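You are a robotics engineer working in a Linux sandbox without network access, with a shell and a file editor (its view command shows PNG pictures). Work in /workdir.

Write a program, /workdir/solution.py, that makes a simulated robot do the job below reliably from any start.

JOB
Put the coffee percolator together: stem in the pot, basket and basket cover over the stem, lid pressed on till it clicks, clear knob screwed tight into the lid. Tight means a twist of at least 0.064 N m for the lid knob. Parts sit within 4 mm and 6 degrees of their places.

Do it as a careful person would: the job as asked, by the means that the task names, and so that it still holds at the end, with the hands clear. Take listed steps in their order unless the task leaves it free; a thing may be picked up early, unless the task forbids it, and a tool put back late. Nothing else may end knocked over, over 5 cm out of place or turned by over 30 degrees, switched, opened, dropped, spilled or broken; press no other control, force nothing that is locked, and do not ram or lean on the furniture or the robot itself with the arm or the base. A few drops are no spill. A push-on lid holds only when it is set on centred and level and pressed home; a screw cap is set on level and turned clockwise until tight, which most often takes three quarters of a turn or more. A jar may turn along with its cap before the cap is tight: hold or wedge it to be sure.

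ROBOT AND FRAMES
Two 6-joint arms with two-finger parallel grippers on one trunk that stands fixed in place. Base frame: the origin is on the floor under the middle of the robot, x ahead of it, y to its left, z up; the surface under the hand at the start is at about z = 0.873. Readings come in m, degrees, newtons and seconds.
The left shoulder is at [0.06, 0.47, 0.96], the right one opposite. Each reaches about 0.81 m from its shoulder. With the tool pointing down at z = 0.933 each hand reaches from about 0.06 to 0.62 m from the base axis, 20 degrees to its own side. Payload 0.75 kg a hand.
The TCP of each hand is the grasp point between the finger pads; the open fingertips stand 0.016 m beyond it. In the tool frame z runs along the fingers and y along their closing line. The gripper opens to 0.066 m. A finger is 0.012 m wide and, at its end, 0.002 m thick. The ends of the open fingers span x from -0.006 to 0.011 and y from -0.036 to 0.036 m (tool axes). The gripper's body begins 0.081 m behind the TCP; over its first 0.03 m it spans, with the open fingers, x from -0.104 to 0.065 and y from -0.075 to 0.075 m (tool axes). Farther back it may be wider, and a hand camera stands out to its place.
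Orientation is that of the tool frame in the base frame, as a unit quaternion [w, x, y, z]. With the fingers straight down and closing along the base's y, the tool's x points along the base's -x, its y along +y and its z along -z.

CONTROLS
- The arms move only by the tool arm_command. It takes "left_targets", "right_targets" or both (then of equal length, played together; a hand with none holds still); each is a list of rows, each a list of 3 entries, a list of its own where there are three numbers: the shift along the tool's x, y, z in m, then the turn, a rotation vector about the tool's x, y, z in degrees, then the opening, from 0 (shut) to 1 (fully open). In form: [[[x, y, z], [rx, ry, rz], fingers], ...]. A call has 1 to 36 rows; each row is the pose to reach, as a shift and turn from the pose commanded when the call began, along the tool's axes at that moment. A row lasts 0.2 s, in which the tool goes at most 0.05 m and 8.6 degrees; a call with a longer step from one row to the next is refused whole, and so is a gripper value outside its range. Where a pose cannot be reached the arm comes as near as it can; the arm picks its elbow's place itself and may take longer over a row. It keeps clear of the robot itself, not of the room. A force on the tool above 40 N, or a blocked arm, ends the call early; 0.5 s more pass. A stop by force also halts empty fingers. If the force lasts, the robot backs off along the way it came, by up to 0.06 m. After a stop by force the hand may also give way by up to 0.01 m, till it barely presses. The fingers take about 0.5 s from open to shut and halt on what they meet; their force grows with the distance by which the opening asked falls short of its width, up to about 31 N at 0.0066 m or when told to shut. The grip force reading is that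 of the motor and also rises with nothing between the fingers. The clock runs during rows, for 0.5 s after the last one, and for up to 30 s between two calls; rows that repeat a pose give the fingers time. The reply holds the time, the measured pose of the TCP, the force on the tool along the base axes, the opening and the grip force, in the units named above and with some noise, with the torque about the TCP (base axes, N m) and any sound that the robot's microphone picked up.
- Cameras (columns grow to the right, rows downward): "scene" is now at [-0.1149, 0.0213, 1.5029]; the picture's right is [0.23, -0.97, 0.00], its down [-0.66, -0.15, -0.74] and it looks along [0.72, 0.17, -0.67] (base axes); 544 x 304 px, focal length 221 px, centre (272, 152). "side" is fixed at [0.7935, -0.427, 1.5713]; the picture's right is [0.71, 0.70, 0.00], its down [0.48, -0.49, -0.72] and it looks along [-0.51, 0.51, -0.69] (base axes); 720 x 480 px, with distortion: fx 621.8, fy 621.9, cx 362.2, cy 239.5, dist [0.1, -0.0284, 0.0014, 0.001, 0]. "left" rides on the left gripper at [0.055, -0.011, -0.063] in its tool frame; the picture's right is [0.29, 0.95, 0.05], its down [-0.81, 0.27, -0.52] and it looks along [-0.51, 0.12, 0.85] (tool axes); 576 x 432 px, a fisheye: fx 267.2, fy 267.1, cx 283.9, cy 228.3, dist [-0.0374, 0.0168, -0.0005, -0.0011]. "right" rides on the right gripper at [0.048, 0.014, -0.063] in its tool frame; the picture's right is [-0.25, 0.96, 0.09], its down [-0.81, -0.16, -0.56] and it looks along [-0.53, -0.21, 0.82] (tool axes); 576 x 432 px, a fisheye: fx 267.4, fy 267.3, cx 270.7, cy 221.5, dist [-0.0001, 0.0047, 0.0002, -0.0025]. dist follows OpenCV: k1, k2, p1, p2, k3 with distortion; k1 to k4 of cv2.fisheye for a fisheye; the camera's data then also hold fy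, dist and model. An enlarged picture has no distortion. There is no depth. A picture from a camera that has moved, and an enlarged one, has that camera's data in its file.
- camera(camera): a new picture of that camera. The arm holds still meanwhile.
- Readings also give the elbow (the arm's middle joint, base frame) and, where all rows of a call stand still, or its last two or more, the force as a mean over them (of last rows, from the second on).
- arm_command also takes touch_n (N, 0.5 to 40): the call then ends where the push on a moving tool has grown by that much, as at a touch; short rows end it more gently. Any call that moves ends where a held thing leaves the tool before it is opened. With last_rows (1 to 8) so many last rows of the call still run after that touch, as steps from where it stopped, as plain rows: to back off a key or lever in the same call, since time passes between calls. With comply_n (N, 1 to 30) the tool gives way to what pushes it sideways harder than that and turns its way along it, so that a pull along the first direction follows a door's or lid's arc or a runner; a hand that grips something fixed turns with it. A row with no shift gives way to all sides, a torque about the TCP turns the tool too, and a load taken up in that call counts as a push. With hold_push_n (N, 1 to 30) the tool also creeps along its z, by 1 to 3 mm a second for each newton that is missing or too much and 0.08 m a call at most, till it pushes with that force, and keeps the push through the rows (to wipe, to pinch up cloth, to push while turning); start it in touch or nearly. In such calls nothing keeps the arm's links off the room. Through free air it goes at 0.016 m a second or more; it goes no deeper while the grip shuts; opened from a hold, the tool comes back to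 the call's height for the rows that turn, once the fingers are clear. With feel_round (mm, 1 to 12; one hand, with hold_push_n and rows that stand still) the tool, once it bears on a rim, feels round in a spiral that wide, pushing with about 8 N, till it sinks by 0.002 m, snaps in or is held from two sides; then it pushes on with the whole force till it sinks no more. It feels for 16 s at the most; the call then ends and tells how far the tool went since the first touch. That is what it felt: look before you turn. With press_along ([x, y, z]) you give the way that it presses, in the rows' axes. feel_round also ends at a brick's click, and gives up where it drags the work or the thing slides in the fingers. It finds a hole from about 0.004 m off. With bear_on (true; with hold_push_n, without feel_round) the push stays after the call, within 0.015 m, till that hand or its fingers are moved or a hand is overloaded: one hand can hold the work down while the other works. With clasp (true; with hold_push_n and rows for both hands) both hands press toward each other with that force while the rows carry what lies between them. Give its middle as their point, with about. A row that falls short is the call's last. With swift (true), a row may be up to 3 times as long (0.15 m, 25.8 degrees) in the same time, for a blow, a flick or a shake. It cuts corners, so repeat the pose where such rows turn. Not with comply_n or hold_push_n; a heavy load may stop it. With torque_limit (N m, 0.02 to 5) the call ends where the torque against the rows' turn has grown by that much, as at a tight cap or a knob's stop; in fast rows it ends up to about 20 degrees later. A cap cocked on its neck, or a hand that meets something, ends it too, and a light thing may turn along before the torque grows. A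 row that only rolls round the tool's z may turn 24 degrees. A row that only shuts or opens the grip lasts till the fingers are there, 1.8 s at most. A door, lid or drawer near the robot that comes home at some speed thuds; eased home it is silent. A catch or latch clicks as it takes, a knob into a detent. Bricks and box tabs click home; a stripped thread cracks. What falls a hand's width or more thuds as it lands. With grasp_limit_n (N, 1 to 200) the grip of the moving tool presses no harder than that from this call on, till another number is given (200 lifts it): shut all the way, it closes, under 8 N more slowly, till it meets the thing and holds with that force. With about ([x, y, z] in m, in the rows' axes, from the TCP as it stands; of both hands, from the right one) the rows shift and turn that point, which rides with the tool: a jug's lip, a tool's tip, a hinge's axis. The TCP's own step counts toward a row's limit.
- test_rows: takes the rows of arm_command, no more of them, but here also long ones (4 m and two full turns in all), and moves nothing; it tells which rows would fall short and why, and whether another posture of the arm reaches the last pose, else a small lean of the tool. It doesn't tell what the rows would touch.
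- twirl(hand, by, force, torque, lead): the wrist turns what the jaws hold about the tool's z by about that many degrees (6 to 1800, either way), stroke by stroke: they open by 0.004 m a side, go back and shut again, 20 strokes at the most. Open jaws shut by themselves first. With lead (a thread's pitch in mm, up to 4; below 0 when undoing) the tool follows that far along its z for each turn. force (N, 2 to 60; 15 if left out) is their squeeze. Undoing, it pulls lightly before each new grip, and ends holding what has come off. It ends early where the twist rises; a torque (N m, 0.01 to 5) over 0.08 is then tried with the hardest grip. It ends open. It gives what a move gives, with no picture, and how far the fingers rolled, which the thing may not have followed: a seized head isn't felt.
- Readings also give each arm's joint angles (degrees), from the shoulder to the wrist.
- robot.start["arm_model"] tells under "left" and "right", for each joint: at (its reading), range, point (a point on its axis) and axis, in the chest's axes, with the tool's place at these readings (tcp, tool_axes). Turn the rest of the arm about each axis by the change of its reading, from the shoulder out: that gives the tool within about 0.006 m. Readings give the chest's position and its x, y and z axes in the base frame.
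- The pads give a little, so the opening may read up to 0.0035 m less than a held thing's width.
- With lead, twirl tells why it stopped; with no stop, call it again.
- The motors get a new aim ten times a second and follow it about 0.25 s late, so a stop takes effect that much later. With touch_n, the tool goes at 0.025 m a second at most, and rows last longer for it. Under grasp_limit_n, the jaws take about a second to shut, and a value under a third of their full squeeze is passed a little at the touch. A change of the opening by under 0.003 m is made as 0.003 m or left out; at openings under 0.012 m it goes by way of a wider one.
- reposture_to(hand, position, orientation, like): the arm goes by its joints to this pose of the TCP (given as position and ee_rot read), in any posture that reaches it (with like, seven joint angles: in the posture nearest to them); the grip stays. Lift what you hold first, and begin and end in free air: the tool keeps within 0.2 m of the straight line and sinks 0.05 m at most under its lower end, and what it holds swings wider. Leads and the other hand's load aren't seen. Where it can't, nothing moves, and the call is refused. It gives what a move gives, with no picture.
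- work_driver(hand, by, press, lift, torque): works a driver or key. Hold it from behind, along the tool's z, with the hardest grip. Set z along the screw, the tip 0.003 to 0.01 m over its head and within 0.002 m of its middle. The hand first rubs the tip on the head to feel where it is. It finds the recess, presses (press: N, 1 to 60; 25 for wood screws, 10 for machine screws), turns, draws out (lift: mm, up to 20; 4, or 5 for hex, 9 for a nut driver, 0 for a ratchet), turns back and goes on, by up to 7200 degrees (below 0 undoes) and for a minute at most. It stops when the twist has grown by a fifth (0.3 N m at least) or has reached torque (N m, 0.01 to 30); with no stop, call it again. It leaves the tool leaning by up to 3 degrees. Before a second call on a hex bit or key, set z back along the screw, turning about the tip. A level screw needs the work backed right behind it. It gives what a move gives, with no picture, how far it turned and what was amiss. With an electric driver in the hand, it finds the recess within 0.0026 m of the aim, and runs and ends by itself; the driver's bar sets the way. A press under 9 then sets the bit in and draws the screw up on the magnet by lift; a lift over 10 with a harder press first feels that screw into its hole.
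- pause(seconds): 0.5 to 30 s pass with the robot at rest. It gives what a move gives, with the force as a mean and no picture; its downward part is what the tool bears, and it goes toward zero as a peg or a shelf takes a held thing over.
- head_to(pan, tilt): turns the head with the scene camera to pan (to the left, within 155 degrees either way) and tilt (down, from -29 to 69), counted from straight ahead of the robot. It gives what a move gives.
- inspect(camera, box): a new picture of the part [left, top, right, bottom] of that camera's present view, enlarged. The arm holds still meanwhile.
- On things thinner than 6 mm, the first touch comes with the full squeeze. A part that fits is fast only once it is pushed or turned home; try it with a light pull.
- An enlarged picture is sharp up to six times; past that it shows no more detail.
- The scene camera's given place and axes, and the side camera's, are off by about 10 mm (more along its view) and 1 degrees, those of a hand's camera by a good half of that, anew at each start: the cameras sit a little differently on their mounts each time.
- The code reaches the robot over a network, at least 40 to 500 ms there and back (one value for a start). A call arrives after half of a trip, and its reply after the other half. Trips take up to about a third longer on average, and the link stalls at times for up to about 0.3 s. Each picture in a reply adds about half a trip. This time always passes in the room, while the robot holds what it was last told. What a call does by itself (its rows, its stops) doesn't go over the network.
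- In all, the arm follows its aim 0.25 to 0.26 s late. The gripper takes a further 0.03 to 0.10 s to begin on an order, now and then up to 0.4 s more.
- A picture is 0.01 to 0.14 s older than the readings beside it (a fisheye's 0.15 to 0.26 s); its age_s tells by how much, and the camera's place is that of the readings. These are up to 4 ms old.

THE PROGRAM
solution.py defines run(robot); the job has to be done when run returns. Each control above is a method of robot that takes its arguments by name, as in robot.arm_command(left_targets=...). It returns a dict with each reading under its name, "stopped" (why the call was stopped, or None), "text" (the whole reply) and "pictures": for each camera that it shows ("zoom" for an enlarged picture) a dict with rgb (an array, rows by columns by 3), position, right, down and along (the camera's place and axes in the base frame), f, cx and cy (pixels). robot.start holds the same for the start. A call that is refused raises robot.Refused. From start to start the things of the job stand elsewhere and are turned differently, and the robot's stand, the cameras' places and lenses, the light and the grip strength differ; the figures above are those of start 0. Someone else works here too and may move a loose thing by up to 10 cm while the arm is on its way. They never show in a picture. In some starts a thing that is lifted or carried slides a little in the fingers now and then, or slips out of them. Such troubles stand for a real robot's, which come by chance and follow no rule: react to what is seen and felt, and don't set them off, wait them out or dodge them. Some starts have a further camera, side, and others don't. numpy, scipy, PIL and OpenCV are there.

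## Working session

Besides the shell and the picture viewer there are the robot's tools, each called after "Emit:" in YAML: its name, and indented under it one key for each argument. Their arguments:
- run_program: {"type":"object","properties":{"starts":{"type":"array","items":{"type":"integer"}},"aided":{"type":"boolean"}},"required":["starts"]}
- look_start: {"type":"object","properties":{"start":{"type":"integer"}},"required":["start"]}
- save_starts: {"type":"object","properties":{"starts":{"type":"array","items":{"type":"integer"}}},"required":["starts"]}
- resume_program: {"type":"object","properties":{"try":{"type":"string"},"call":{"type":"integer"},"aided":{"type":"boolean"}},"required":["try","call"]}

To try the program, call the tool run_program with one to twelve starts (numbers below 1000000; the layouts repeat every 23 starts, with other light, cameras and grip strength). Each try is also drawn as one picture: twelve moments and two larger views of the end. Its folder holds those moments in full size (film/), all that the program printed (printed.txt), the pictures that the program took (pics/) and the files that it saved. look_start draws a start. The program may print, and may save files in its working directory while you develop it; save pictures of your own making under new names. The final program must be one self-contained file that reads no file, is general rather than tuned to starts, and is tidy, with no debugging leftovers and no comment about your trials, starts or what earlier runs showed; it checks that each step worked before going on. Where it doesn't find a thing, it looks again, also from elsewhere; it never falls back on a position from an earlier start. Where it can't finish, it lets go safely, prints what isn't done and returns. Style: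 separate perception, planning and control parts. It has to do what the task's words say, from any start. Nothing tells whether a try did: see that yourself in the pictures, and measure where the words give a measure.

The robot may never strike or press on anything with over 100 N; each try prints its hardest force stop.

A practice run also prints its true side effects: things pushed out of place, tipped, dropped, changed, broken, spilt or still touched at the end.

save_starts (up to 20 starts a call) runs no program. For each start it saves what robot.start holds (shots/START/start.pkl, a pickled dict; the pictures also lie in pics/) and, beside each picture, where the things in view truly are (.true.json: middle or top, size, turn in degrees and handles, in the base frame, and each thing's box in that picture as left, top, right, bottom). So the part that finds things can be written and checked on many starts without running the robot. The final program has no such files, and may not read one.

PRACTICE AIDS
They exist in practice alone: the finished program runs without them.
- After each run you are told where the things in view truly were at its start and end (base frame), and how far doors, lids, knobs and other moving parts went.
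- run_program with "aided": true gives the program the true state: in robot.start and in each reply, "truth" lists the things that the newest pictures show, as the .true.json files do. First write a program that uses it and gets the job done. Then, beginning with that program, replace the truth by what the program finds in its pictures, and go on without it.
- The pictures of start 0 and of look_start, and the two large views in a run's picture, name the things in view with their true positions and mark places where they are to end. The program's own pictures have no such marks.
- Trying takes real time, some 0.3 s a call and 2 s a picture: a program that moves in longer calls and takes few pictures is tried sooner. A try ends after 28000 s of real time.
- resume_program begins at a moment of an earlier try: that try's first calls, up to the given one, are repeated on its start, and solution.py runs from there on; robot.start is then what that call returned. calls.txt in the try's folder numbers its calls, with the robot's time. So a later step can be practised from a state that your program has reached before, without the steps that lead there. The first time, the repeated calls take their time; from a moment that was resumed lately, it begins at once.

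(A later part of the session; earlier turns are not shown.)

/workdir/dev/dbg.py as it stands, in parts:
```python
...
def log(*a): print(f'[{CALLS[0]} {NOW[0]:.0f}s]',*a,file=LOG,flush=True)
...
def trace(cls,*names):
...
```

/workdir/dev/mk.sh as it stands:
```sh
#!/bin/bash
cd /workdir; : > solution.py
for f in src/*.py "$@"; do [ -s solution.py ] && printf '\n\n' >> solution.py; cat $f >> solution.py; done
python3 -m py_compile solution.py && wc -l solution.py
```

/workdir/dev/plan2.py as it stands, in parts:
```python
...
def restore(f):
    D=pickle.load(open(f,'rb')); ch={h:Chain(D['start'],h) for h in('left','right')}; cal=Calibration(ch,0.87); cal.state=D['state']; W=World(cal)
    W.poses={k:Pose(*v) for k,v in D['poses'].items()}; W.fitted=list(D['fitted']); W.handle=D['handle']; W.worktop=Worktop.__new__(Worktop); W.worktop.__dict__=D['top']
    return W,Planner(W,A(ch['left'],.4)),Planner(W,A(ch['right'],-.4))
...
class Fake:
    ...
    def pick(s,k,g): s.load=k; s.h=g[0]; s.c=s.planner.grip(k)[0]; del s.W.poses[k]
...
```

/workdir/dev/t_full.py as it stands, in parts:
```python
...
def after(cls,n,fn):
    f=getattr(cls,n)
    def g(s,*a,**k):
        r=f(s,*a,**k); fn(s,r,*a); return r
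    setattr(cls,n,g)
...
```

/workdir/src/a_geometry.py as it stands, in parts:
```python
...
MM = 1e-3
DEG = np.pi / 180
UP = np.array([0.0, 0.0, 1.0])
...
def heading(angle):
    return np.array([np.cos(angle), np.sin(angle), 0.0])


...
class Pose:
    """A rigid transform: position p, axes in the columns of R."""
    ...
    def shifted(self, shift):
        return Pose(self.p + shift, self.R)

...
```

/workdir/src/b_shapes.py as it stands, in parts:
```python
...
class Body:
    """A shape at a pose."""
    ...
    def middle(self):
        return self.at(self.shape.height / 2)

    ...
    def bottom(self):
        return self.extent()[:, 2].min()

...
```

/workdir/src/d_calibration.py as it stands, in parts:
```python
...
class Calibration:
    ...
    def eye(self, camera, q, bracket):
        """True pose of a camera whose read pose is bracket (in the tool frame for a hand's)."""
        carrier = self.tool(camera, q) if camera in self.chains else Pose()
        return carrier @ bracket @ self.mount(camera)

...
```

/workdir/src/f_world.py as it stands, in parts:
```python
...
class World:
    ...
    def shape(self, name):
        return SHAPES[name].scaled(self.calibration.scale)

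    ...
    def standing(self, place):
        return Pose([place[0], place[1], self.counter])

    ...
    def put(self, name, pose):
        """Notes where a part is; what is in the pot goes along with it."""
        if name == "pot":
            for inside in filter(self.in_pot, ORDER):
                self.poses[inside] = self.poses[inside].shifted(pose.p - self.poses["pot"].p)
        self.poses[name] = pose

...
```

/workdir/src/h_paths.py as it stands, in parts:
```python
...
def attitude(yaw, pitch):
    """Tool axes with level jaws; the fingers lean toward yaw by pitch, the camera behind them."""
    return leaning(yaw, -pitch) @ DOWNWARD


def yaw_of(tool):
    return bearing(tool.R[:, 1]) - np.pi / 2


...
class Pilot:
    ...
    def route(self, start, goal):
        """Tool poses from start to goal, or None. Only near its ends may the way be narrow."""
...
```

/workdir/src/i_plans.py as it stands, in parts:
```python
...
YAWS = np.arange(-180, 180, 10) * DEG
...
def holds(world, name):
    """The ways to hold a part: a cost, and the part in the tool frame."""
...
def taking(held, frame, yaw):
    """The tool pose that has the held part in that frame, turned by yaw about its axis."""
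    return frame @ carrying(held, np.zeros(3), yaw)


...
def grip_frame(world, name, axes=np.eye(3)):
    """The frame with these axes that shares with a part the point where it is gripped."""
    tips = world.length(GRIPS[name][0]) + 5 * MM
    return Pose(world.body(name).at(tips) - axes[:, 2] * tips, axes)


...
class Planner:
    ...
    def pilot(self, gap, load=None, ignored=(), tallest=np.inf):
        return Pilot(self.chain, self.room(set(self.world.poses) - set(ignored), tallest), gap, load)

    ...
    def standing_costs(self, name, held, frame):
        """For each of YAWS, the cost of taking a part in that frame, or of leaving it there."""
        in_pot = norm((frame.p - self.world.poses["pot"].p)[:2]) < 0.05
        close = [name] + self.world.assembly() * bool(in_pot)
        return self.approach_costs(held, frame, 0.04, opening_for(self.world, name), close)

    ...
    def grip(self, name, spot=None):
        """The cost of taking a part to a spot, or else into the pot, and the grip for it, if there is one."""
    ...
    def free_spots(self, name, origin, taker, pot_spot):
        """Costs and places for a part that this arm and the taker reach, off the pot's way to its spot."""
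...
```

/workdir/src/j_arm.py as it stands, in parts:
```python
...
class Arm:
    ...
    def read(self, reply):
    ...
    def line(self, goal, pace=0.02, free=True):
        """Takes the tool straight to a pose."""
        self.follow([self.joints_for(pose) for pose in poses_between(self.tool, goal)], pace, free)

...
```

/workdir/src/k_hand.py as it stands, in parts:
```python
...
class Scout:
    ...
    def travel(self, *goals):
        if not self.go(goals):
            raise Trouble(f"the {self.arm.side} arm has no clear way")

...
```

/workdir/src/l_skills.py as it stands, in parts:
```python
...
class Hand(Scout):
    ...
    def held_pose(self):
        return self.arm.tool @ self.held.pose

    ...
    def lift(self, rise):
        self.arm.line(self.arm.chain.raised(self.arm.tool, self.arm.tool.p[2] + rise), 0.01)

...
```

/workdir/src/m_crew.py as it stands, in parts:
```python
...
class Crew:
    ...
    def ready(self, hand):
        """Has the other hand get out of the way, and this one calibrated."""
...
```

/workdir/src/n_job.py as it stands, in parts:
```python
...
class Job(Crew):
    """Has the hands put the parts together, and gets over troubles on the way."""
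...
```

Emit:
run_program:
  starts: [196,197,199,200,201,202,204,206]
  aided: true

```text
start 196: the program crashed; ended at 325 s after 141 calls; force stops 0; side effects: the hand isn't clear of perc stem; picture: runs/065_start196/film.png
truly, at the start (base frame, m): percolator pot middle [0.507, 0.025, 0.933], turned 138.0 degrees; percolator stem middle [0.313, 0.249, 0.937], turned -12.0 degrees; percolator basket middle [0.375, -0.201, 0.887], turned 11.0 degrees; basket cover middle [0.326, 0.03, 0.875], turned 18.0 degrees; percolator lid middle [0.429, 0.235, 0.881], turned -11.0 degrees; lid knob middle [0.519, -0.09, 0.879], turned 26.0 degrees; dial middle [0.553, 0.215, 0.913], turned to 0.0 degrees (shut 0.0, open 355.0); kitchen timer middle [0.553, 0.215, 0.882], turned -102.0 degrees; tea bag middle [0.581, -0.182, 0.868]; utensil drawer middle [0.434, -0.016, 0.735], slid to 0.0 (shut 0.0, open 0.36); tea bag middle [0.581, -0.247, 0.868]
truly, at the end (base frame, m): percolator pot middle [0.441, 0.105, 0.933], turned 136.0 degrees; percolator stem middle [0.451, 0.096, 0.941], turned -22.0 degrees; percolator basket middle [0.451, 0.096, 0.956], turned 30.0 degrees; basket cover middle [0.326, 0.03, 0.875], turned 18.0 degrees; percolator lid middle [0.429, 0.235, 0.881], turned -11.0 degrees; lid knob middle [0.519, -0.09, 0.879], turned 26.0 degrees; dial middle [0.553, 0.215, 0.913], turned to 0.0 degrees (shut 0.0, open 355.0); kitchen timer middle [0.553, 0.215, 0.882], turned -102.0 degrees; cereal bowl middle [0.718, 0.019, 0.899], turned -79.0 degrees; utensil drawer middle [0.434, -0.016, 0.735], slid to 0.0 (shut 0.0, open 0.36); dish brush middle [0.641, 0.303, 0.883], turned 3.0 degrees; salt shaker middle [0.759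, 0.134, 0.912], turned -44.0 degrees; pepper shaker middle [0.742, 0.239, 0.907], turned -104.0 degrees; tea bag middle [0.581, -0.182, 0.868]; enamel mug middle [0.566, -0.392, 0.905], turned 169.0 degrees; tea bag middle [0.581, -0.247, 0.868]
truly, parts that move: dial turns from 0 (shut) to 355 (open) degrees: 0 at the start, 0 to 0 on the way, 0 at the end; utensil drawer slides from 0 (shut) to 360 (open) mm: 0 at the start, 0 to 0 on the way, 0 at the end
Traceback (most recent call last):
  File "solution.py", line 2692, in run
    _run(Counting(robot)); log('END')
    ~~~~^^^^^^^^^^^^^^^^^
  File "solution.py", line 2596, in run
    troubles = job.assemble()
  File "solution.py", line 2571, in assemble
    self.step()
    ~~~~~~~~~^^
  File "solution.py", line 2685, in step
    try: _step(s)
         ~~~~~^^^
  File "solution.py", line 2554, in step
    self.fetch(name)
    ~~~~~~~~~~^^^^^^
  File "solution.py", line 2714, in fetch
    s.ready(s.worker); lay_upside_down(s,name,1); s.missing.add(name); s.elusive.add(name); return
                       ~~~~~~~~~~~~~~~^^^^^^^^^^
  File "solution.py", line 2703, in lay_upside_down
    c,tool=min(opts,key=lambda o:o[0]); log('flip',picks.min(),c,tool.p/MM)
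           ~~~^^^^^^^^^^^^^^^^^^^^^^^^
ValueError: min() iterable argument is empty

start 197: the program crashed; ended at 267 s after 121 calls; force stops 0; side effects: none; picture: runs/065_start197/film.png
truly, at the start (base frame, m): percolator pot middle [0.496, -0.05, 0.939], turned -75.0 degrees; percolator stem middle [0.363, 0.243, 0.943], turned 66.0 degrees; percolator basket middle [0.33, -0.113, 0.893], turned 173.0 degrees; basket cover middle [0.36, 0.081, 0.88], turned -65.0 degrees; percolator lid middle [0.474, 0.282, 0.887], turned 101.0 degrees; lid knob middle [0.447, 0.177, 0.885], turned -39.0 degrees; tea bag middle [0.575, -0.168, 0.873]; tea bag middle [0.568, -0.232, 0.873]; utensil drawer middle [0.444, 0.012, 0.74], slid to 0.0 (shut 0.0, open 0.36); dial middle [0.65, 0.197, 0.918], turned to 0.0 degrees (shut 0.0, open 355.0)
truly, at the end (base frame, m): percolator pot middle [0.486, 0.037, 0.939], turned -80.0 degrees; percolator stem middle [0.482, 0.049, 0.947], turned 35.0 degrees; percolator basket middle [0.482, 0.049, 0.962], turned -167.0 degrees; basket cover middle [0.36, 0.081, 0.88], turned -65.0 degrees; percolator lid middle [0.474, 0.282, 0.887], turned 101.0 degrees; lid knob middle [0.447, 0.177, 0.885], turned -39.0 degrees; dial middle [0.65, 0.197, 0.918], turned to 0.0 degrees (shut 0.0, open 355.0); kitchen timer middle [0.65, 0.197, 0.887], turned -92.0 degrees; cereal bowl middle [0.736, 0.041, 0.905], turned -118.0 degrees; tea bag middle [0.575, -0.168, 0.873]; utensil drawer middle [0.444, 0.012, 0.74], slid to 0.0 (shut 0.0, open 0.36); salt shaker middle [0.755, 0.172, 0.913], turned -83.0 degrees; pepper shaker middle [0.717, 0.251, 0.912], turned -93.0 degrees; tea bag middle [0.568, -0.232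, 0.873]; side plate middle [0.71, -0.181, 0.879], turned -73.0 degrees; dish brush middle [0.68, 0.31, 0.89], turned -3.0 degrees
truly, parts that move: utensil drawer slides from 0 (shut) to 360 (open) mm: 0 at the start, 0 to 0 on the way, 0 at the end; dial turns from 0 (shut) to 355 (open) degrees: 0 at the start, 0 to 0 on the way, 0 at the end
Traceback (most recent call last):
  File "solution.py", line 2692, in run
    _run(Counting(robot)); log('END')
    ~~~~^^^^^^^^^^^^^^^^^
  File "solution.py", line 2596, in run
    troubles = job.assemble()
  File "solution.py", line 2571, in assemble
    self.step()
    ~~~~~~~~~^^
  File "solution.py", line 2685, in step
    try: _step(s)
         ~~~~~^^^
  File "solution.py", line 2554, in step
    self.fetch(name)
    ~~~~~~~~~~^^^^^^
  File "solution.py", line 2714, in fetch
    s.ready(s.worker); lay_upside_down(s,name,1); s.missing.add(name); s.elusive.add(name); return
                       ~~~~~~~~~~~~~~~^^^^^^^^^^
  File "solution.py", line 2703, in lay_upside_down
    c,tool=min(opts,key=lambda o:o[0]); log('flip',picks.min(),c,tool.p/MM)
           ~~~^^^^^^^^^^^^^^^^^^^^^^^^
ValueError: min() iterable argument is empty

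start 199: the program crashed; ended at 217 s after 115 calls; force stops 0; side effects: none; picture: runs/065_start199/film.png
truly, at the start (base frame, m): percolator pot middle [0.59, 0.018, 0.944], turned -24.0 degrees; percolator stem middle [0.379, 0.159, 0.948], turned -89.0 degrees; percolator basket middle [0.483, 0.264, 0.898], turned -80.0 degrees; basket cover middle [0.396, 0.061, 0.886], turned 73.0 degrees; percolator lid middle [0.45, -0.244, 0.893], turned 68.0 degrees; lid knob middle [0.384, -0.036, 0.89], turned -172.0 degrees; dial middle [0.668, 0.141, 0.924], turned to 0.0 degrees (shut 0.0, open 355.0); kitchen timer middle [0.668, 0.141, 0.893], turned -98.0 degrees
truly, at the end (base frame, m): percolator pot middle [0.531, 0.131, 0.944], turned -18.0 degrees; percolator stem middle [0.519, 0.136, 0.951], turned -58.0 degrees; percolator basket middle [0.519, 0.136, 0.966], turned -61.0 degrees; basket cover middle [0.396, 0.061, 0.886], turned 73.0 degrees; percolator lid middle [0.45, -0.244, 0.893], turned 68.0 degrees; lid knob middle [0.384, -0.036, 0.89], turned -172.0 degrees; dial middle [0.668, 0.141, 0.924], turned to 0.0 degrees (shut 0.0, open 355.0); kitchen timer middle [0.668, 0.141, 0.893], turned -98.0 degrees; salt shaker middle [0.77, 0.136, 0.924], turned -108.0 degrees; pepper shaker middle [0.776, 0.205, 0.919], turned -93.0 degrees; dish brush middle [0.739, 0.264, 0.894], turned -3.0 degrees; utensil drawer middle [0.503, -0.035, 0.747], slid to 0.0 (shut 0.0, open 0.36); cereal bowl middle [0.86, 0.024, 0.908], turned -89.0 degrees; fragrant rice box middle [0.896, 0.17, 0.96], turned -51.0 degrees; enamel mug middle [0.594, -0.38, 0.918], turned -167.0 degrees; tea bag middle [0.635, -0.214, 0.879]
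truly, parts that move: dial turns from 0 (shut) to 355 (open) degrees: 0 at the start, 0 to 0 on the way, 0 at the end; utensil drawer slides from 0 (shut) to 360 (open) mm: 0 at the start, 0 to 0 on the way, 0 at the end
Traceback (most recent call last):
  File "solution.py", line 2692, in run
    _run(Counting(robot)); log('END')
    ~~~~^^^^^^^^^^^^^^^^^
  File "solution.py", line 2596, in run
    troubles = job.assemble()
  File "solution.py", line 2571, in assemble
    self.step()
    ~~~~~~~~~^^
  File "solution.py", line 2685, in step
    try: _step(s)
         ~~~~~^^^
  File "solution.py", line 2554, in step
    self.fetch(name)
    ~~~~~~~~~~^^^^^^
  File "solution.py", line 2714, in fetch
    s.ready(s.worker); lay_upside_down(s,name,1); s.missing.add(name); s.elusive.add(name); return
                       ~~~~~~~~~~~~~~~^^^^^^^^^^
  File "solution.py", line 2703, in lay_upside_down
    c,tool=min(opts,key=lambda o:o[0]); log('flip',picks.min(),c,tool.p/MM)
           ~~~^^^^^^^^^^^^^^^^^^^^^^^^
ValueError: min() iterable argument is empty

start 200: the program crashed; ended at 197 s after 99 calls; force stops 0; side effects: the hand isn't clear of perc stem; picture: runs/065_start200/film.png
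truly, at the start (base frame, m): percolator pot middle [0.54, 0.197, 0.928], turned -9.0 degrees; percolator stem middle [0.361, 0.329, 0.932], turned -126.0 degrees; percolator basket middle [0.457, 0.056, 0.884], turned -43.0 degrees; basket cover middle [0.363, 0.191, 0.871], turned 138.0 degrees; percolator lid middle [0.492, 0.316, 0.878], turned 109.0 degrees; lid knob middle [0.585, 0.029, 0.876], turned -131.0 degrees; dial middle [0.618, 0.382, 0.909], turned to 0.0 degrees (shut 0.0, open 355.0); kitchen timer middle [0.618, 0.382, 0.879], turned -76.0 degrees; wooden spoon middle [0.334, 0.196, 0.708], turned -75.0 degrees; turner middle [0.433, 0.209, 0.71], turned -79.0 degrees; utensil drawer middle [0.446, 0.102, 0.732], slid to 0.0661 (shut 0.0, open 0.36)
truly, at the end (base frame, m): percolator pot middle [0.54, 0.197, 0.928], turned -9.0 degrees; percolator stem middle [0.529, 0.199, 0.936], turned -136.0 degrees; percolator basket middle [0.529, 0.199, 0.95], turned -33.0 degrees; basket cover middle [0.363, 0.191, 0.871], turned 138.0 degrees; percolator lid middle [0.492, 0.316, 0.878], turned 109.0 degrees; lid knob middle [0.585, 0.029, 0.876], turned -131.0 degrees; dial middle [0.618, 0.382, 0.909], turned to 0.0 degrees (shut 0.0, open 355.0); kitchen timer middle [0.618, 0.382, 0.879], turned -76.0 degrees; cereal bowl middle [0.803, 0.248, 0.898], turned -118.0 degrees; pepper shaker middle [0.708, 0.422, 0.905], turned -77.0 degrees; tea bag middle [0.686, -0.02, 0.865]; utensil drawer middle [0.446, 0.102, 0.732], slid to 0.0661 (shut 0.0, open 0.36); turner middle [0.433, 0.209, 0.71], turned -79.0 degrees; dish brush middle [0.657, 0.468, 0.881], turned 13.0 degrees; salt shaker middle [0.805, 0.377, 0.905], turned -104.0 degrees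; tea bag middle [0.697, -0.084, 0.865]
truly, parts that move: dial turns from 0 (shut) to 355 (open) degrees: 0 at the start, 0 to 0 on the way, 0 at the end; utensil drawer slides from 0 (shut) to 360 (open) mm: 66.1 at the start, 66.1 to 66.1 on the way, 66.1 at the end
Traceback (most recent call last):
  File "solution.py", line 2692, in run
    _run(Counting(robot)); log('END')
    ~~~~^^^^^^^^^^^^^^^^^
  File "solution.py", line 2596, in run
    troubles = job.assemble()
  File "solution.py", line 2571, in assemble
    self.step()
    ~~~~~~~~~^^
  File "solution.py", line 2685, in step
    try: _step(s)
         ~~~~~^^^
  File "solution.py", line 2554, in step
    self.fetch(name)
    ~~~~~~~~~~^^^^^^
  File "solution.py", line 2714, in fetch
    s.ready(s.worker); lay_upside_down(s,name,1); s.missing.add(name); s.elusive.add(name); return
                       ~~~~~~~~~~~~~~~^^^^^^^^^^
  File "solution.py", line 2703, in lay_upside_down
    c,tool=min(opts,key=lambda o:o[0]); log('flip',picks.min(),c,tool.p/MM)
           ~~~^^^^^^^^^^^^^^^^^^^^^^^^
ValueError: min() iterable argument is empty

start 201: the program crashed; ended at 183 s after 97 calls; force stops 0; side effects: the hand isn't clear of perc stem; picture: runs/065_start201/film.png
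truly, at the start (base frame, m): percolator pot middle [0.465, 0.137, 0.94], turned -56.0 degrees; percolator stem middle [0.273, 0.356, 0.944], turned 99.0 degrees; percolator basket middle [0.465, 0.377, 0.893], turned 106.0 degrees; basket cover middle [0.334, 0.138, 0.88], turned -85.0 degrees; percolator lid middle [0.453, -0.095, 0.887], turned -117.0 degrees; lid knob middle [0.364, 0.033, 0.885], turned -130.0 degrees; dial middle [0.591, 0.406, 0.918], turned to 0.0 degrees (shut 0.0, open 355.0); kitchen timer middle [0.591, 0.406, 0.887], turned -34.0 degrees; pepper shaker middle [0.639, 0.457, 0.912], turned -75.0 degrees; utensil drawer middle [0.452, 0.146, 0.74], slid to 0.0 (shut 0.0, open 0.36)
truly, at the end (base frame, m): percolator pot middle [0.465, 0.137, 0.94], turned -56.0 degrees; percolator stem middle [0.459, 0.146, 0.948], turned 18.0 degrees; percolator basket middle [0.459, 0.146, 0.963], turned 35.0 degrees; basket cover middle [0.334, 0.138, 0.88], turned -85.0 degrees; percolator lid middle [0.453, -0.095, 0.887], turned -117.0 degrees; lid knob middle [0.364, 0.033, 0.885], turned -130.0 degrees; tea bag middle [0.631, 0.015, 0.873]; utensil drawer middle [0.452, 0.146, 0.74], slid to 0.0 (shut 0.0, open 0.36); tea bag middle [0.645, -0.048, 0.873]; dial middle [0.591, 0.406, 0.918], turned to 0.0 degrees (shut 0.0, open 355.0); kitchen timer middle [0.591, 0.406, 0.887], turned -34.0 degrees; cereal bowl middle [0.769, 0.246, 0.906], turned -72.0 degrees; side plate middle [0.761, 0.016, 0.88], turned -28.0 degrees; pepper shaker middle [0.639, 0.457, 0.912], turned -75.0 degrees; salt shaker middle [0.727, 0.436, 0.915], turned -86.0 degrees; dish brush middle [0.586, 0.502, 0.89], turned 15.0 degrees
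truly, parts that move: dial turns from 0 (shut) to 355 (open) degrees: 0 at the start, 0 to 0 on the way, 0 at the end; utensil drawer slides from 0 (shut) to 360 (open) mm: 0 at the start, 0 to 0 on the way, 0 at the end
Traceback (most recent call last):
  File "solution.py", line 2692, in run
    _run(Counting(robot)); log('END')
    ~~~~^^^^^^^^^^^^^^^^^
  File "solution.py", line 2596, in run
    troubles = job.assemble()
  File "solution.py", line 2571, in assemble
    self.step()
    ~~~~~~~~~^^
  File "solution.py", line 2685, in step
    try: _step(s)
         ~~~~~^^^
  File "solution.py", line 2554, in step
    self.fetch(name)
    ~~~~~~~~~~^^^^^^
  File "solution.py", line 2714, in fetch
    s.ready(s.worker); lay_upside_down(s,name,1); s.missing.add(name); s.elusive.add(name); return
                       ~~~~~~~~~~~~~~~^^^^^^^^^^
  File "solution.py", line 2703, in lay_upside_down
    c,tool=min(opts,key=lambda o:o[0]); log('flip',picks.min(),c,tool.p/MM)
           ~~~^^^^^^^^^^^^^^^^^^^^^^^^
ValueError: min() iterable argument is empty

start 202: the program crashed; ended at 240 s after 103 calls; force stops 0; side effects: none; picture: runs/065_start202/film.png
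truly, at the start (base frame, m): percolator pot middle [0.497, 0.078, 0.926], turned -74.0 degrees; percolator stem middle [0.342, 0.259, 0.93], turned 69.0 degrees; percolator basket middle [0.441, 0.278, 0.882], turned -16.0 degrees; basket cover middle [0.373, 0.153, 0.869], turned -92.0 degrees; percolator lid middle [0.461, -0.08, 0.876], turned -111.0 degrees; lid knob middle [0.341, 0.037, 0.874], turned 86.0 degrees; dial middle [0.626, 0.249, 0.908], turned to 0.0 degrees (shut 0.0, open 355.0); kitchen timer middle [0.626, 0.249, 0.877], turned -50.0 degrees; tea bag middle [0.592, -0.162, 0.863]; tea bag middle [0.589, -0.227, 0.863]; utensil drawer middle [0.453, 0.011, 0.73], slid to 0.0 (shut 0.0, open 0.36)
truly, at the end (base frame, m): percolator pot middle [0.516, 0.145, 0.926], turned -72.0 degrees; percolator stem middle [0.513, 0.156, 0.933], turned 70.0 degrees; percolator basket middle [0.514, 0.155, 0.947], turned -9.0 degrees; basket cover middle [0.373, 0.153, 0.869], turned -92.0 degrees; percolator lid middle [0.461, -0.08, 0.876], turned -111.0 degrees; lid knob middle [0.341, 0.037, 0.874], turned 86.0 degrees; dial middle [0.626, 0.249, 0.908], turned to 0.0 degrees (shut 0.0, open 355.0); kitchen timer middle [0.626, 0.249, 0.877], turned -50.0 degrees; pepper shaker middle [0.714, 0.263, 0.902], turned -90.0 degrees; salt shaker middle [0.752, 0.159, 0.902], turned -74.0 degrees; dish brush middle [0.674, 0.32, 0.879], turned 0.0 degrees; cereal bowl middle [0.769, 0.031, 0.897], turned -118.0 degrees; utensil drawer middle [0.453, 0.011, 0.73], slid to 0.0 (shut 0.0, open 0.36); spray bottle trigger middle [0.876, 0.132, 1.085], turned to -0.0 degrees (shut 0.0, open 20.0); tea bag middle [0.592, -0.162, 0.863]; fragrant rice box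 middle [0.874, 0.227, 0.942], turned -39.0 degrees
truly, parts that move: dial turns from 0 (shut) to 355 (open) degrees: 0 at the start, 0 to 0 on the way, 0 at the end; utensil drawer slides from 0 (shut) to 360 (open) mm: 0 at the start, 0 to 0 on the way, 0 at the end; spray bottle trigger turns from 0 (shut) to 20 (open) degrees: -0 at the start, -0 to -0 on the way, -0 at the end
Traceback (most recent call last):
  File "solution.py", line 2692, in run
    _run(Counting(robot)); log('END')
    ~~~~^^^^^^^^^^^^^^^^^
  File "solution.py", line 2596, in run
    troubles = job.assemble()
  File "solution.py", line 2571, in assemble
    self.step()
    ~~~~~~~~~^^
  File "solution.py", line 2685, in step
    try: _step(s)
         ~~~~~^^^
  File "solution.py", line 2554, in step
    self.fetch(name)
    ~~~~~~~~~~^^^^^^
  File "solution.py", line 2714, in fetch
    s.ready(s.worker); lay_upside_down(s,name,1); s.missing.add(name); s.elusive.add(name); return
                       ~~~~~~~~~~~~~~~^^^^^^^^^^
  File "solution.py", line 2703, in lay_upside_down
    c,tool=min(opts,key=lambda o:o[0]); log('flip',picks.min(),c,tool.p/MM)
           ~~~^^^^^^^^^^^^^^^^^^^^^^^^
ValueError: min() iterable argument is empty

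start 204: the program crashed; ended at 329 s after 152 calls; force stops 0; side effects: none; picture: runs/065_start204/film.png
truly, at the start (base frame, m): percolator pot middle [0.556, -0.002, 0.936], turned -83.0 degrees; percolator stem middle [0.441, 0.132, 0.94], turned -109.0 degrees; percolator basket middle [0.543, 0.203, 0.892], turned -17.0 degrees; basket cover middle [0.41, 0.027, 0.88], turned -5.0 degrees; percolator lid middle [0.44, -0.22, 0.886], turned 36.0 degrees; lid knob middle [0.466, -0.134, 0.884], turned 41.0 degrees
truly, at the end (base frame, m): percolator pot middle [0.577, 0.174, 0.936], turned -83.0 degrees; percolator stem middle [0.576, 0.187, 0.943], turned -119.0 degrees; percolator basket middle [0.575, 0.187, 0.957], turned 2.0 degrees; basket cover middle [0.41, 0.027, 0.88], turned -5.0 degrees; percolator lid middle [0.44, -0.22, 0.886], turned 36.0 degrees; lid knob middle [0.466, -0.134, 0.884], turned 41.0 degrees; dial middle [0.737, 0.084, 0.918], turned to 0.0 degrees (shut 0.0, open 355.0); kitchen timer middle [0.737, 0.084, 0.888], turned -139.0 degrees; pepper shaker middle [0.817, 0.134, 0.914], turned -98.0 degrees; dish brush middle [0.786, 0.196, 0.889], turned -8.0 degrees; salt shaker middle [0.879, 0.11, 0.915], turned -67.0 degrees; enamel mug middle [0.589, -0.459, 0.909], turned 149.0 degrees; utensil drawer middle [0.523, -0.08, 0.741], slid to 0.0 (shut 0.0, open 0.36); cereal bowl middle [0.856, -0.093, 0.904], turned -54.0 degrees; fragrant rice box middle [0.968, 0.052, 0.957], turned -107.0 degrees; tea bag middle [0.625, -0.334, 0.874]
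truly, parts that move: dial turns from 0 (shut) to 355 (open) degrees: 0 at the start, 0 to 0 on the way, 0 at the end; utensil drawer slides from 0 (shut) to 360 (open) mm: 0 at the start, 0 to 0 on the way, 0 at the end
Traceback (most recent call last):
  File "solution.py", line 2692, in run
    _run(Counting(robot)); log('END')
    ~~~~^^^^^^^^^^^^^^^^^
  File "solution.py", line 2596, in run
    troubles = job.assemble()
  File "solution.py", line 2571, in assemble
    self.step()
    ~~~~~~~~~^^
  File "solution.py", line 2685, in step
    try: _step(s)
         ~~~~~^^^
  File "solution.py", line 2554, in step
    self.fetch(name)
    ~~~~~~~~~~^^^^^^
  File "solution.py", line 2714, in fetch
    s.ready(s.worker); lay_upside_down(s,name,1); s.missing.add(name); s.elusive.add(name); return
                       ~~~~~~~~~~~~~~~^^^^^^^^^^
  File "solution.py", line 2703, in lay_upside_down
    c,tool=min(opts,key=lambda o:o[0]); log('flip',picks.min(),c,tool.p/MM)
           ~~~^^^^^^^^^^^^^^^^^^^^^^^^
ValueError: min() iterable argument is empty

start 206: the program crashed; ended at 291 s after 141 calls; force stops 0; side effects: none; picture: runs/065_start206/film.png
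truly, at the start (base frame, m): percolator pot middle [0.532, -0.007, 0.939], turned 30.0 degrees; percolator stem middle [0.428, 0.218, 0.942], turned -114.0 degrees; percolator basket middle [0.561, 0.216, 0.893], turned 69.0 degrees; basket cover middle [0.407, 0.113, 0.881], turned -17.0 degrees; percolator lid middle [0.439, -0.178, 0.887], turned -24.0 degrees; lid knob middle [0.338, -0.1, 0.885], turned -43.0 degrees; tea bag middle [0.599, -0.231, 0.874]; tea bag middle [0.584, -0.294, 0.874]
truly, at the end (base frame, m): percolator pot middle [0.536, 0.105, 0.939], turned 27.0 degrees; percolator stem middle [0.523, 0.099, 0.946], turned -152.0 degrees; percolator basket middle [0.523, 0.099, 0.961], turned 89.0 degrees; basket cover middle [0.407, 0.113, 0.881], turned -17.0 degrees; percolator lid middle [0.439, -0.178, 0.887], turned -24.0 degrees; lid knob middle [0.338, -0.1, 0.885], turned -43.0 degrees; dial middle [0.697, 0.149, 0.919], turned to 0.0 degrees (shut 0.0, open 355.0); kitchen timer middle [0.697, 0.149, 0.888], turned -115.0 degrees; pepper shaker middle [0.787, 0.159, 0.913], turned -112.0 degrees; cereal bowl middle [0.755, -0.057, 0.903], turned -132.0 degrees; utensil drawer middle [0.493, -0.036, 0.742], slid to 0.0 (shut 0.0, open 0.36); dish brush middle [0.768, 0.227, 0.892], turned -11.0 degrees; salt shaker middle [0.857, 0.132, 0.912], turned -112.0 degrees; tea bag middle [0.599, -0.231, 0.874]; enamel mug middle [0.583, -0.543, 0.908], turned -141.0 degrees; tea bag middle [0.584, -0.294, 0.874]
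truly, parts that move: dial turns from 0 (shut) to 355 (open) degrees: 0 at the start, 0 to 0 on the way, 0 at the end; utensil drawer slides from 0 (shut) to 360 (open) mm: 0 at the start, 0 to 0 on the way, 0 at the end
Traceback (most recent call last):
  File "solution.py", line 2692, in run
    _run(Counting(robot)); log('END')
    ~~~~^^^^^^^^^^^^^^^^^
  File "solution.py", line 2596, in run
    troubles = job.assemble()
  File "solution.py", line 2571, in assemble
    self.step()
    ~~~~~~~~~^^
  File "solution.py", line 2685, in step
    try: _step(s)
         ~~~~~^^^
  File "solution.py", line 2554, in step
    self.fetch(name)
    ~~~~~~~~~~^^^^^^
  File "solution.py", line 2714, in fetch
    s.ready(s.worker); lay_upside_down(s,name,1); s.missing.add(name); s.elusive.add(name); return
                       ~~~~~~~~~~~~~~~^^^^^^^^^^
  File "solution.py", line 2703, in lay_upside_down
    c,tool=min(opts,key=lambda o:o[0]); log('flip',picks.min(),c,tool.p/MM)
           ~~~^^^^^^^^^^^^^^^^^^^^^^^^
ValueError: min() iterable argument is empty
```

```bash
cd /workdir/dev && cat > flip.py <<'EOF'
def flip_plan(W,P,n,skip):
    opts=[]; held=next(iter(holds(W,n)))[1]; picks=P.standing_costs(n,held,grip_frame(W,n)); pilot=P.pilot(0.04,held,[n])
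    for (c,spot),yaw in itertools.product(P.free_spots(n,W.poses[n].p,P,W.poses['pot'].p)[skip:],YAWS):
        R=attitude(yaw,64*DEG); part=Body(held.shape,Pose(R=R)@held.pose)
        tool=Pose(spot-heading(yaw)*0.035-np.r_[part.middle[:2],part.bottom()],R); ends=tool,tool.shifted(-tool.axis*0.06)
        c+=max(map(P.strain,ends))
        if c<20 and min(map(pilot.clearance,ends))>4*MM: opts.append((c,tool))
    lifted=taking(held,grip_frame(W,n),YAWS[picks.argmin()]).shifted(UP*0.025)
    for c,tool in sorted(opts,key=lambda o:o[0])[:3]:
        if picks.min()<6 and pilot.route(lifted,tool.shifted(UP*0.025)): return (held,YAWS[picks.argmin()],np.eye(3)),tool
def lay_upside_down(J,n,grip,tool):
    W,h=J.world,J.worker; log('flip',n,tool.p/MM,yaw_of(tool)/DEG)
    h.pick(n,grip); h.travel(tool.shifted(UP*0.025)); h.arm.line(tool,0.006,free=False)
    W.put(n,W.standing(h.held_pose().p)); h.load=h.held=None; h.arm.grip(0.06); h.arm.line(tool.shifted(-tool.axis*0.06),0.006); h.lift(0.05)
EOF
sed -i 's/spot-heading(yaw)\*0.035/spot/' flip.py
cat > t_sab.py <<'EOF'
trace(Hand,'turn_over')
_fetch=Job.fetch; DONE=set()
def fetch(s,name):
    if name in('cover','lid') and name not in DONE and (plan:=flip_plan(s.world,s.worker.planner,name,1)):
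        DONE.add(name); s.ready(s.worker); lay_upside_down(s,name,*plan); s.missing.add(name); s.elusive.add(name); return
    _fetch(s,name)
Job.fetch=fetch
after(Hand,'turn_over',lambda s,r,n,g,rel:log('  spot',(Body(g[0].shape,rel@g[0].pose).middle-heading(yaw_of(rel))*g[0].shape.radius)/MM,round(yaw_of(rel)/DEG)))
EOF
cat > plan4.py <<'EOF'
from plan2 import *
exec(open('flip.py').read())
for d in sorted(glob.glob('/workdir/runs/065*')):
    W,L,R=restore(sorted(glob.glob(d+'/state_c*.pkl'))[-1]); print(d[-3:],[(p and (p[1].p.round(2),round(yaw_of(p[1])/DEG))) for p in (flip_plan(W,L,n,1) for n in('cover','lid'))])
EOF
python3 plan4.py; cd ..; dev/mk.sh dev/dbg.py dev/t_full.py dev/flip.py dev/t_sab.py
```

```text
196 [(array([ 0.35, -0.02,  0.91]), 10), (array([ 0.41, -0.05,  0.92]), 0)]
197 [(array([0.34, 0.16, 0.92]), 50), (array([0.34, 0.2 , 0.92]), 50)]
199 [(array([0.47, 0.01, 0.92]), -10), None]
200 [(array([0.37, 0.18, 0.91]), 50), (array([0.42, 0.3 , 0.91]), 60)]
201 [(array([0.36, 0.25, 0.91]), 60), (array([0.4 , 0.27, 0.92]), 50)]
202 [(array([0.36, 0.18, 0.9 ]), 50), (array([ 0.42, -0.06,  0.91]), -10)]
204 [(array([ 0.42, -0.01,  0.91]), 10), None]
206 [(array([ 0.42, -0.02,  0.92]), 10), None]
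2718 solution.py
```

Emit:
run_program:
  starts: [196,197,200,201,202,206]
  aided: true

```text
start 196: the program ran to its end; ended at 953 s after 431 calls; force stops 0; side effects: none; picture: runs/066_start196/film.png
truly, at the start (base frame, m): percolator pot middle [0.507, 0.025, 0.933], turned 138.0 degrees; percolator stem middle [0.313, 0.249, 0.937], turned -12.0 degrees; percolator basket middle [0.375, -0.201, 0.887], turned 11.0 degrees; basket cover middle [0.326, 0.03, 0.875], turned 18.0 degrees; percolator lid middle [0.429, 0.235, 0.881], turned -11.0 degrees; lid knob middle [0.519, -0.09, 0.879], turned 26.0 degrees; dial middle [0.553, 0.215, 0.913], turned to 0.0 degrees (shut 0.0, open 355.0); kitchen timer middle [0.553, 0.215, 0.882], turned -102.0 degrees; tea bag middle [0.581, -0.182, 0.868]; utensil drawer middle [0.434, -0.016, 0.735], slid to 0.0 (shut 0.0, open 0.36); tea bag middle [0.581, -0.247, 0.868]
truly, at the end (base frame, m): percolator pot middle [0.373, 0.174, 0.933], turned 111.0 degrees; percolator stem middle [0.378, 0.162, 0.941], turned -49.0 degrees; percolator basket middle [0.378, 0.162, 0.956], turned 12.0 degrees; basket cover middle [0.378, 0.162, 0.984], turned 138.0 degrees; percolator lid middle [0.378, 0.163, 1.01], turned 139.0 degrees; lid knob middle [0.378, 0.163, 1.035], turned 116.0 degrees; enamel mug middle [0.566, -0.392, 0.905], turned 169.0 degrees; dial middle [0.553, 0.215, 0.913], turned to 0.0 degrees (shut 0.0, open 355.0); kitchen timer middle [0.553, 0.215, 0.882], turned -102.0 degrees; tea bag middle [0.581, -0.247, 0.868]
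truly, parts that move: dial turns from 0 (shut) to 355 (open) degrees: 0 at the start, 0 to 0 on the way, 0 at the end; utensil drawer slides from 0 (shut) to 360 (open) mm: 0 at the start, 0 to 0 on the way, 0 at the end

start 197: the program ran to its end; ended at 906 s after 407 calls; force stops 0; side effects: none; picture: runs/066_start197/film.png
truly, at the start (base frame, m): percolator pot middle [0.496, -0.05, 0.939], turned -75.0 degrees; percolator stem middle [0.363, 0.243, 0.943], turned 66.0 degrees; percolator basket middle [0.33, -0.113, 0.893], turned 173.0 degrees; basket cover middle [0.36, 0.081, 0.88], turned -65.0 degrees; percolator lid middle [0.474, 0.282, 0.887], turned 101.0 degrees; lid knob middle [0.447, 0.177, 0.885], turned -39.0 degrees; tea bag middle [0.575, -0.168, 0.873]; tea bag middle [0.568, -0.232, 0.873]; utensil drawer middle [0.444, 0.012, 0.74], slid to 0.0 (shut 0.0, open 0.36); dial middle [0.65, 0.197, 0.918], turned to 0.0 degrees (shut 0.0, open 355.0)
truly, at the end (base frame, m): percolator pot middle [0.335, 0.066, 0.939], turned -110.0 degrees; percolator stem middle [0.34, 0.078, 0.947], turned 4.0 degrees; percolator basket middle [0.339, 0.079, 0.962], turned 162.0 degrees; basket cover middle [0.34, 0.078, 0.991], turned 41.0 degrees; percolator lid middle [0.339, 0.078, 1.018], turned 40.0 degrees; lid knob middle [0.339, 0.078, 1.043], turned -116.0 degrees; enamel mug middle [0.578, -0.341, 0.911], turned -150.0 degrees; enamel mug middle [0.601, -0.479, 0.911], turned -133.0 degrees; tea bag middle [0.568, -0.232, 0.873]
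truly, parts that move: utensil drawer slides from 0 (shut) to 360 (open) mm: 0 at the start, 0 to 0 on the way, 0 at the end; dial turns from 0 (shut) to 355 (open) degrees: 0 at the start, 0 to 0 on the way, 0 at the end

start 200: the program ran to its end; ended at 673 s after 340 calls; force stops 0; side effects: none; picture: runs/066_start200/film.png
truly, at the start (base frame, m): percolator pot middle [0.54, 0.197, 0.928], turned -9.0 degrees; percolator stem middle [0.361, 0.329, 0.932], turned -126.0 degrees; percolator basket middle [0.457, 0.056, 0.884], turned -43.0 degrees; basket cover middle [0.363, 0.191, 0.871], turned 138.0 degrees; percolator lid middle [0.492, 0.316, 0.878], turned 109.0 degrees; lid knob middle [0.585, 0.029, 0.876], turned -131.0 degrees; dial middle [0.618, 0.382, 0.909], turned to 0.0 degrees (shut 0.0, open 355.0); kitchen timer middle [0.618, 0.382, 0.879], turned -76.0 degrees; wooden spoon middle [0.334, 0.196, 0.708], turned -75.0 degrees; turner middle [0.433, 0.209, 0.71], turned -79.0 degrees; utensil drawer middle [0.446, 0.102, 0.732], slid to 0.0661 (shut 0.0, open 0.36)
truly, at the end (base frame, m): percolator pot middle [0.409, 0.168, 0.928], turned -45.0 degrees; percolator stem middle [0.4, 0.176, 0.936], turned -178.0 degrees; percolator basket middle [0.4, 0.176, 0.95], turned -72.0 degrees; basket cover middle [0.4, 0.176, 0.978], turned 30.0 degrees; percolator lid middle [0.4, 0.177, 1.004], turned -56.0 degrees; lid knob middle [0.4, 0.177, 1.028], turned 80.0 degrees; dial middle [0.618, 0.382, 0.909], turned to 0.0 degrees (shut 0.0, open 355.0); kitchen timer middle [0.618, 0.382, 0.879], turned -76.0 degrees
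truly, parts that move: dial turns from 0 (shut) to 355 (open) degrees: 0 at the start, 0 to 0 on the way, 0 at the end; utensil drawer slides from 0 (shut) to 360 (open) mm: 66.1 at the start, 66.1 to 66.1 on the way, 66.1 at the end

start 201: the program ran to its end; ended at 578 s after 305 calls; force stops 0; side effects: none; picture: runs/066_start201/film.png
truly, at the start (base frame, m): percolator pot middle [0.465, 0.137, 0.94], turned -56.0 degrees; percolator stem middle [0.273, 0.356, 0.944], turned 99.0 degrees; percolator basket middle [0.465, 0.377, 0.893], turned 106.0 degrees; basket cover middle [0.334, 0.138, 0.88], turned -85.0 degrees; percolator lid middle [0.453, -0.095, 0.887], turned -117.0 degrees; lid knob middle [0.364, 0.033, 0.885], turned -130.0 degrees; dial middle [0.591, 0.406, 0.918], turned to 0.0 degrees (shut 0.0, open 355.0); kitchen timer middle [0.591, 0.406, 0.887], turned -34.0 degrees; pepper shaker middle [0.639, 0.457, 0.912], turned -75.0 degrees; utensil drawer middle [0.452, 0.146, 0.74], slid to 0.0 (shut 0.0, open 0.36)
truly, at the end (base frame, m): percolator pot middle [0.346, 0.15, 0.94], turned -84.0 degrees; percolator stem middle [0.343, 0.163, 0.948], turned -10.0 degrees; percolator basket middle [0.342, 0.162, 0.963], turned 5.0 degrees; basket cover middle [0.342, 0.162, 0.991], turned -47.0 degrees; percolator lid middle [0.344, 0.163, 1.018], turned -73.0 degrees; lid knob middle [0.344, 0.163, 1.043], turned 121.0 degrees; dial middle [0.591, 0.406, 0.918], turned to 0.0 degrees (shut 0.0, open 355.0); kitchen timer middle [0.591, 0.406, 0.887], turned -34.0 degrees; pepper shaker middle [0.639, 0.457, 0.912], turned -75.0 degrees; dish brush middle [0.586, 0.502, 0.89], turned 15.0 degrees
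truly, parts that move: dial turns from 0 (shut) to 355 (open) degrees: 0 at the start, 0 to 0 on the way, 0 at the end; utensil drawer slides from 0 (shut) to 360 (open) mm: 0 at the start, 0 to 0 on the way, 0 at the end

start 202: the program ran to its end; ended at 714 s after 322 calls; force stops 0; side effects: none; picture: runs/066_start202/film.png
truly, at the start (base frame, m): percolator pot middle [0.497, 0.078, 0.926], turned -74.0 degrees; percolator stem middle [0.342, 0.259, 0.93], turned 69.0 degrees; percolator basket middle [0.441, 0.278, 0.882], turned -16.0 degrees; basket cover middle [0.373, 0.153, 0.869], turned -92.0 degrees; percolator lid middle [0.461, -0.08, 0.876], turned -111.0 degrees; lid knob middle [0.341, 0.037, 0.874], turned 86.0 degrees; dial middle [0.626, 0.249, 0.908], turned to 0.0 degrees (shut 0.0, open 355.0); kitchen timer middle [0.626, 0.249, 0.877], turned -50.0 degrees; tea bag middle [0.592, -0.162, 0.863]; tea bag middle [0.589, -0.227, 0.863]; utensil drawer middle [0.453, 0.011, 0.73], slid to 0.0 (shut 0.0, open 0.36)
truly, at the end (base frame, m): percolator pot middle [0.395, 0.172, 0.926], turned -104.0 degrees; percolator stem middle [0.398, 0.184, 0.933], turned 18.0 degrees; percolator basket middle [0.398, 0.183, 0.947], turned -90.0 degrees; basket cover middle [0.398, 0.184, 0.975], turned -48.0 degrees; percolator lid middle [0.398, 0.185, 1.0], turned -112.0 degrees; lid knob middle [0.398, 0.185, 1.023], turned 160.0 degrees; enamel mug middle [0.62, -0.321, 0.901], turned 152.0 degrees; enamel mug middle [0.633, -0.472, 0.901], turned -130.0 degrees
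truly, parts that move: dial turns from 0 (shut) to 355 (open) degrees: 0 at the start, 0 to 0 on the way, 0 at the end; utensil drawer slides from 0 (shut) to 360 (open) mm: 0 at the start, 0 to 0 on the way, 0 at the end; spray bottle trigger turns from 0 (shut) to 20 (open) degrees: -0 at the start, -0 to -0 on the way, -0 at the end

start 206: the program ran to its end; ended at 2755 s after 608 calls; force stops 0; side effects: perc lid on the floor; picture: runs/066_start206/film.png
truly, at the start (base frame, m): percolator pot middle [0.532, -0.007, 0.939], turned 30.0 degrees; percolator stem middle [0.428, 0.218, 0.942], turned -114.0 degrees; percolator basket middle [0.561, 0.216, 0.893], turned 69.0 degrees; basket cover middle [0.407, 0.113, 0.881], turned -17.0 degrees; percolator lid middle [0.439, -0.178, 0.887], turned -24.0 degrees; lid knob middle [0.338, -0.1, 0.885], turned -43.0 degrees; tea bag middle [0.599, -0.231, 0.874]; tea bag middle [0.584, -0.294, 0.874]
truly, at the end (base frame, m): percolator pot middle [0.445, 0.185, 0.939], turned 28.0 degrees; percolator stem middle [0.435, 0.179, 0.946], turned -144.0 degrees; percolator basket middle [0.435, 0.179, 0.961], turned 76.0 degrees; basket cover middle [0.435, 0.179, 0.988], turned -121.0 degrees; percolator lid middle [0.149, -0.303, 0.017], turned 46.0 degrees; lid knob middle [0.321, -0.089, 0.885], turned -33.0 degrees; enamel mug middle [0.583, -0.543, 0.908], turned -141.0 degrees; tea bag middle [0.584, -0.294, 0.874]; enamel mug middle [0.617, -0.421, 0.908], turned 129.0 degrees; tea bag middle [0.599, -0.231, 0.874]
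truly, parts that move: dial turns from 0 (shut) to 355 (open) degrees: 0 at the start, 0 to 0 on the way, 0 at the end; utensil drawer slides from 0 (shut) to 360 (open) mm: 0 at the start, 0 to 0 on the way, 0 at the end
Not done: the lid is not fitted; the knob is not fitted; the knob is not screwed tight; the lid cannot be found
```

```bash
cd /workdir && for d in runs/066*; do echo == ${d: -3}; grep -E "flip|TURN_OVER|spot|examine (cover|lid)|TROUBLE|thud" $d/log.txt | cut -c1-110 | uniq -f2 | head -16; done
```

```text
== 196
[65 173s] TROUBLE the fingers do not get round the pot
[154 346s] flip cover [347.  -15.  909.4] 10.000000000000002
[178 404s]   v50 examine cover sc 0.72 sh 1.00 [351.2  -1.9 871.4] tilt 180 way 117
[179 413s] TURN_OVER right cover
[195 448s]   spot [356.  -28.  906.7] -30
[200 466s]   v55 examine cover sc 0.76 sh 1.00 [380.1 -44.4 873.4] tilt 0 way -67
[229 513s] flip lid [349.5 -32.  916.3] 10.000000000000002
[250 570s]   v68 examine lid sc 0.89 sh 1.00 [386.4 -37.1 880.3] tilt 180 way 67
[264 608s] TURN_OVER right lid
[279 642s]   spot [380.  -68.  914.4] -40
[285 662s]   v75 examine lid sc 0.90 sh 1.00 [404.7 -64.1 880.5] tilt 0 way -173
== 197
[118 254s] flip cover [352.9 198.7 917. ] 49.99999999999999
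[139 311s]   v40 examine cover sc 0.81 sh 1.00 [339.9 211.  877.7] tilt 180 way 27
[139 311s] TURN_OVER left cover
[153 344s]   spot [364.  212.  914.3] 60
[158 354s]   v44 examine cover sc 0.84 sh 1.00 [388.9 231.7 880.3] tilt 0 way -102
[167 373s] !! thud stopped in row 15 (left hand): the held thing left the tool; the commanded pose is now the 
[167 373s] TROUBLE the left arm was stopped: stopped in row 15 (left hand): the held thing left the tool; the 
[194 436s]   v58 examine cover sc 0.40 sh 0.93 [ 598.2 -330.6  870.1] tilt 2 way 174
[198 482s]   v60 examine cover sc 0.84 sh 1.00 [411.7 191.1 895.4] tilt 21 way 155
[246 575s] flip lid [341.2 202.4 924.2] 49.99999999999999
[267 631s]   v77 examine lid sc 0.83 sh 1.00 [372.9 223.9 887.7] tilt 180 way 31
[282 662s] TURN_OVER left lid
[297 706s]   spot [380.  252.  922.4] -100
[302 716s]   v83 examine lid sc 0.88 sh 1.00 [367.2 247.7 887.7] tilt 0 way -2
== 200
[110 212s] flip cover [398.8  88.9 906. ] 40.00000000000001
[129 258s]   v42 examine cover sc 0.84 sh 1.00 [395.6 102.6 868.2] tilt 180 way 34
[129 258s] TURN_OVER left cover
[131 267s] TROUBLE the cover is not where it was expected
[138 283s]   v46 examine cover sc 0.77 sh 1.00 [413.4 195.7 868.2] tilt 180 way 91
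[138 283s] TURN_OVER left cover
[152 314s]   spot [388.  236.  903.2] -130
[161 334s]   v50 examine cover sc 0.78 sh 1.00 [377.6 223.9 871. ] tilt 0 way 55
[189 378s] flip lid [416.6 288.3 912.7] 59.99999999999998
[210 427s]   v63 examine lid sc 0.77 sh 1.00 [434.1 309.2 877.8] tilt 180 way 50
[222 451s] TURN_OVER left lid
[239 486s]   spot [404.  324.  910.7] 40
[244 496s]   v69 examine lid sc 0.90 sh 1.00 [420.3 324.1 877.8] tilt 0 way -69
== 201
[86 167s] flip cover [363.4 245.  915.4] 59.99999999999998
[105 213s]   v34 examine cover sc 0.89 sh 1.00 [367.8 243.4 875.1] tilt 180 way -159
[105 213s] TURN_OVER left cover
[118 243s]   spot [364.  252.  912.8] 70
[123 251s]   v38 examine cover sc 0.79 sh 1.00 [374.4 266.  878.8] tilt 0 way 61
[147 289s] flip lid [381.2 266.4 922.4] 49.99999999999999
[172 351s]   v51 examine lid sc 0.76 sh 1.00 [398.3 286.4 885.1] tilt 180 way 148
[187 376s] TURN_OVER left lid
[201 411s]   spot [372.  324.  920.6] -120
[206 421s]   v57 examine lid sc 0.90 sh 1.00 [372.  309.7 885.3] tilt 0 way 88
== 202
[92 197s] flip cover [360.9 182.8 904.4] 49.99999999999999
[112 251s]   v36 examine cover sc 0.90 sh 1.00 [375.2 176.8 866.1] tilt 180 way -57
[112 251s] TURN_OVER left cover
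[126 284s]   spot [372.  180.  901.5] 60
[131 294s]   v40 examine cover sc 0.80 sh 1.00 [372.5 203.3 869.7] tilt 0 way -32
[156 337s] flip lid [373.7 -72.1 911.1] -10.000000000000002
[177 400s]   v53 examine lid sc 0.88 sh 1.00 [400.5 -82.9 876.1] tilt 180 way 12
[189 430s] TURN_OVER left lid
[205 481s]   spot [404. -44. 909.] 10
[210 492s]   v59 examine lid sc 0.89 sh 1.00 [411.1 -51.2 875.8] tilt 0 way -163
== 206
[140 286s] flip cover [411.  -15.  917.1] 10.000000000000002
[160 335s]   v45 examine cover sc 0.73 sh 1.00 [409.5 -10.1 877.9] tilt 179 way 29
[160 335s] TURN_OVER left cover
[176 379s]   spot [428.  -12.  914.3] 20
[181 387s]   v49 examine cover sc 0.81 sh 1.00 [448.9  -6.5 880.9] tilt 0 way -151
[255 542s] flip lid [389.2 -44.  923.2] 0.0
[275 595s]   v72 examine lid sc 0.90 sh 1.00 [418.9 -53.2 886.2] tilt 179 way 25
[277 607s] TURN_OVER right lid
[287 629s] TROUBLE the right arm was stopped: stopped in row 11 (right hand): the held thing left the tool; th
[294 650s]   v77 examine lid sc 0.88 sh 1.00 [377.2 -76.8 887.3] tilt 176 way -154
[296 663s] TURN_OVER right lid
[306 685s] TROUBLE the right arm was stopped: stopped in row 18 (right hand): the held thing left the tool; th
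[307 686s] !! thud None
[342 917s]   v114 examine lid sc 0.60 sh 0.74 [435.  176.7 995.4] tilt 21 way 89
[345 934s]   v116 examine lid sc 0.65 sh 0.82 [ 437.1  175.  1004.7] tilt 11 way 49
[345 934s] TROUBLE the lid cannot be found
```

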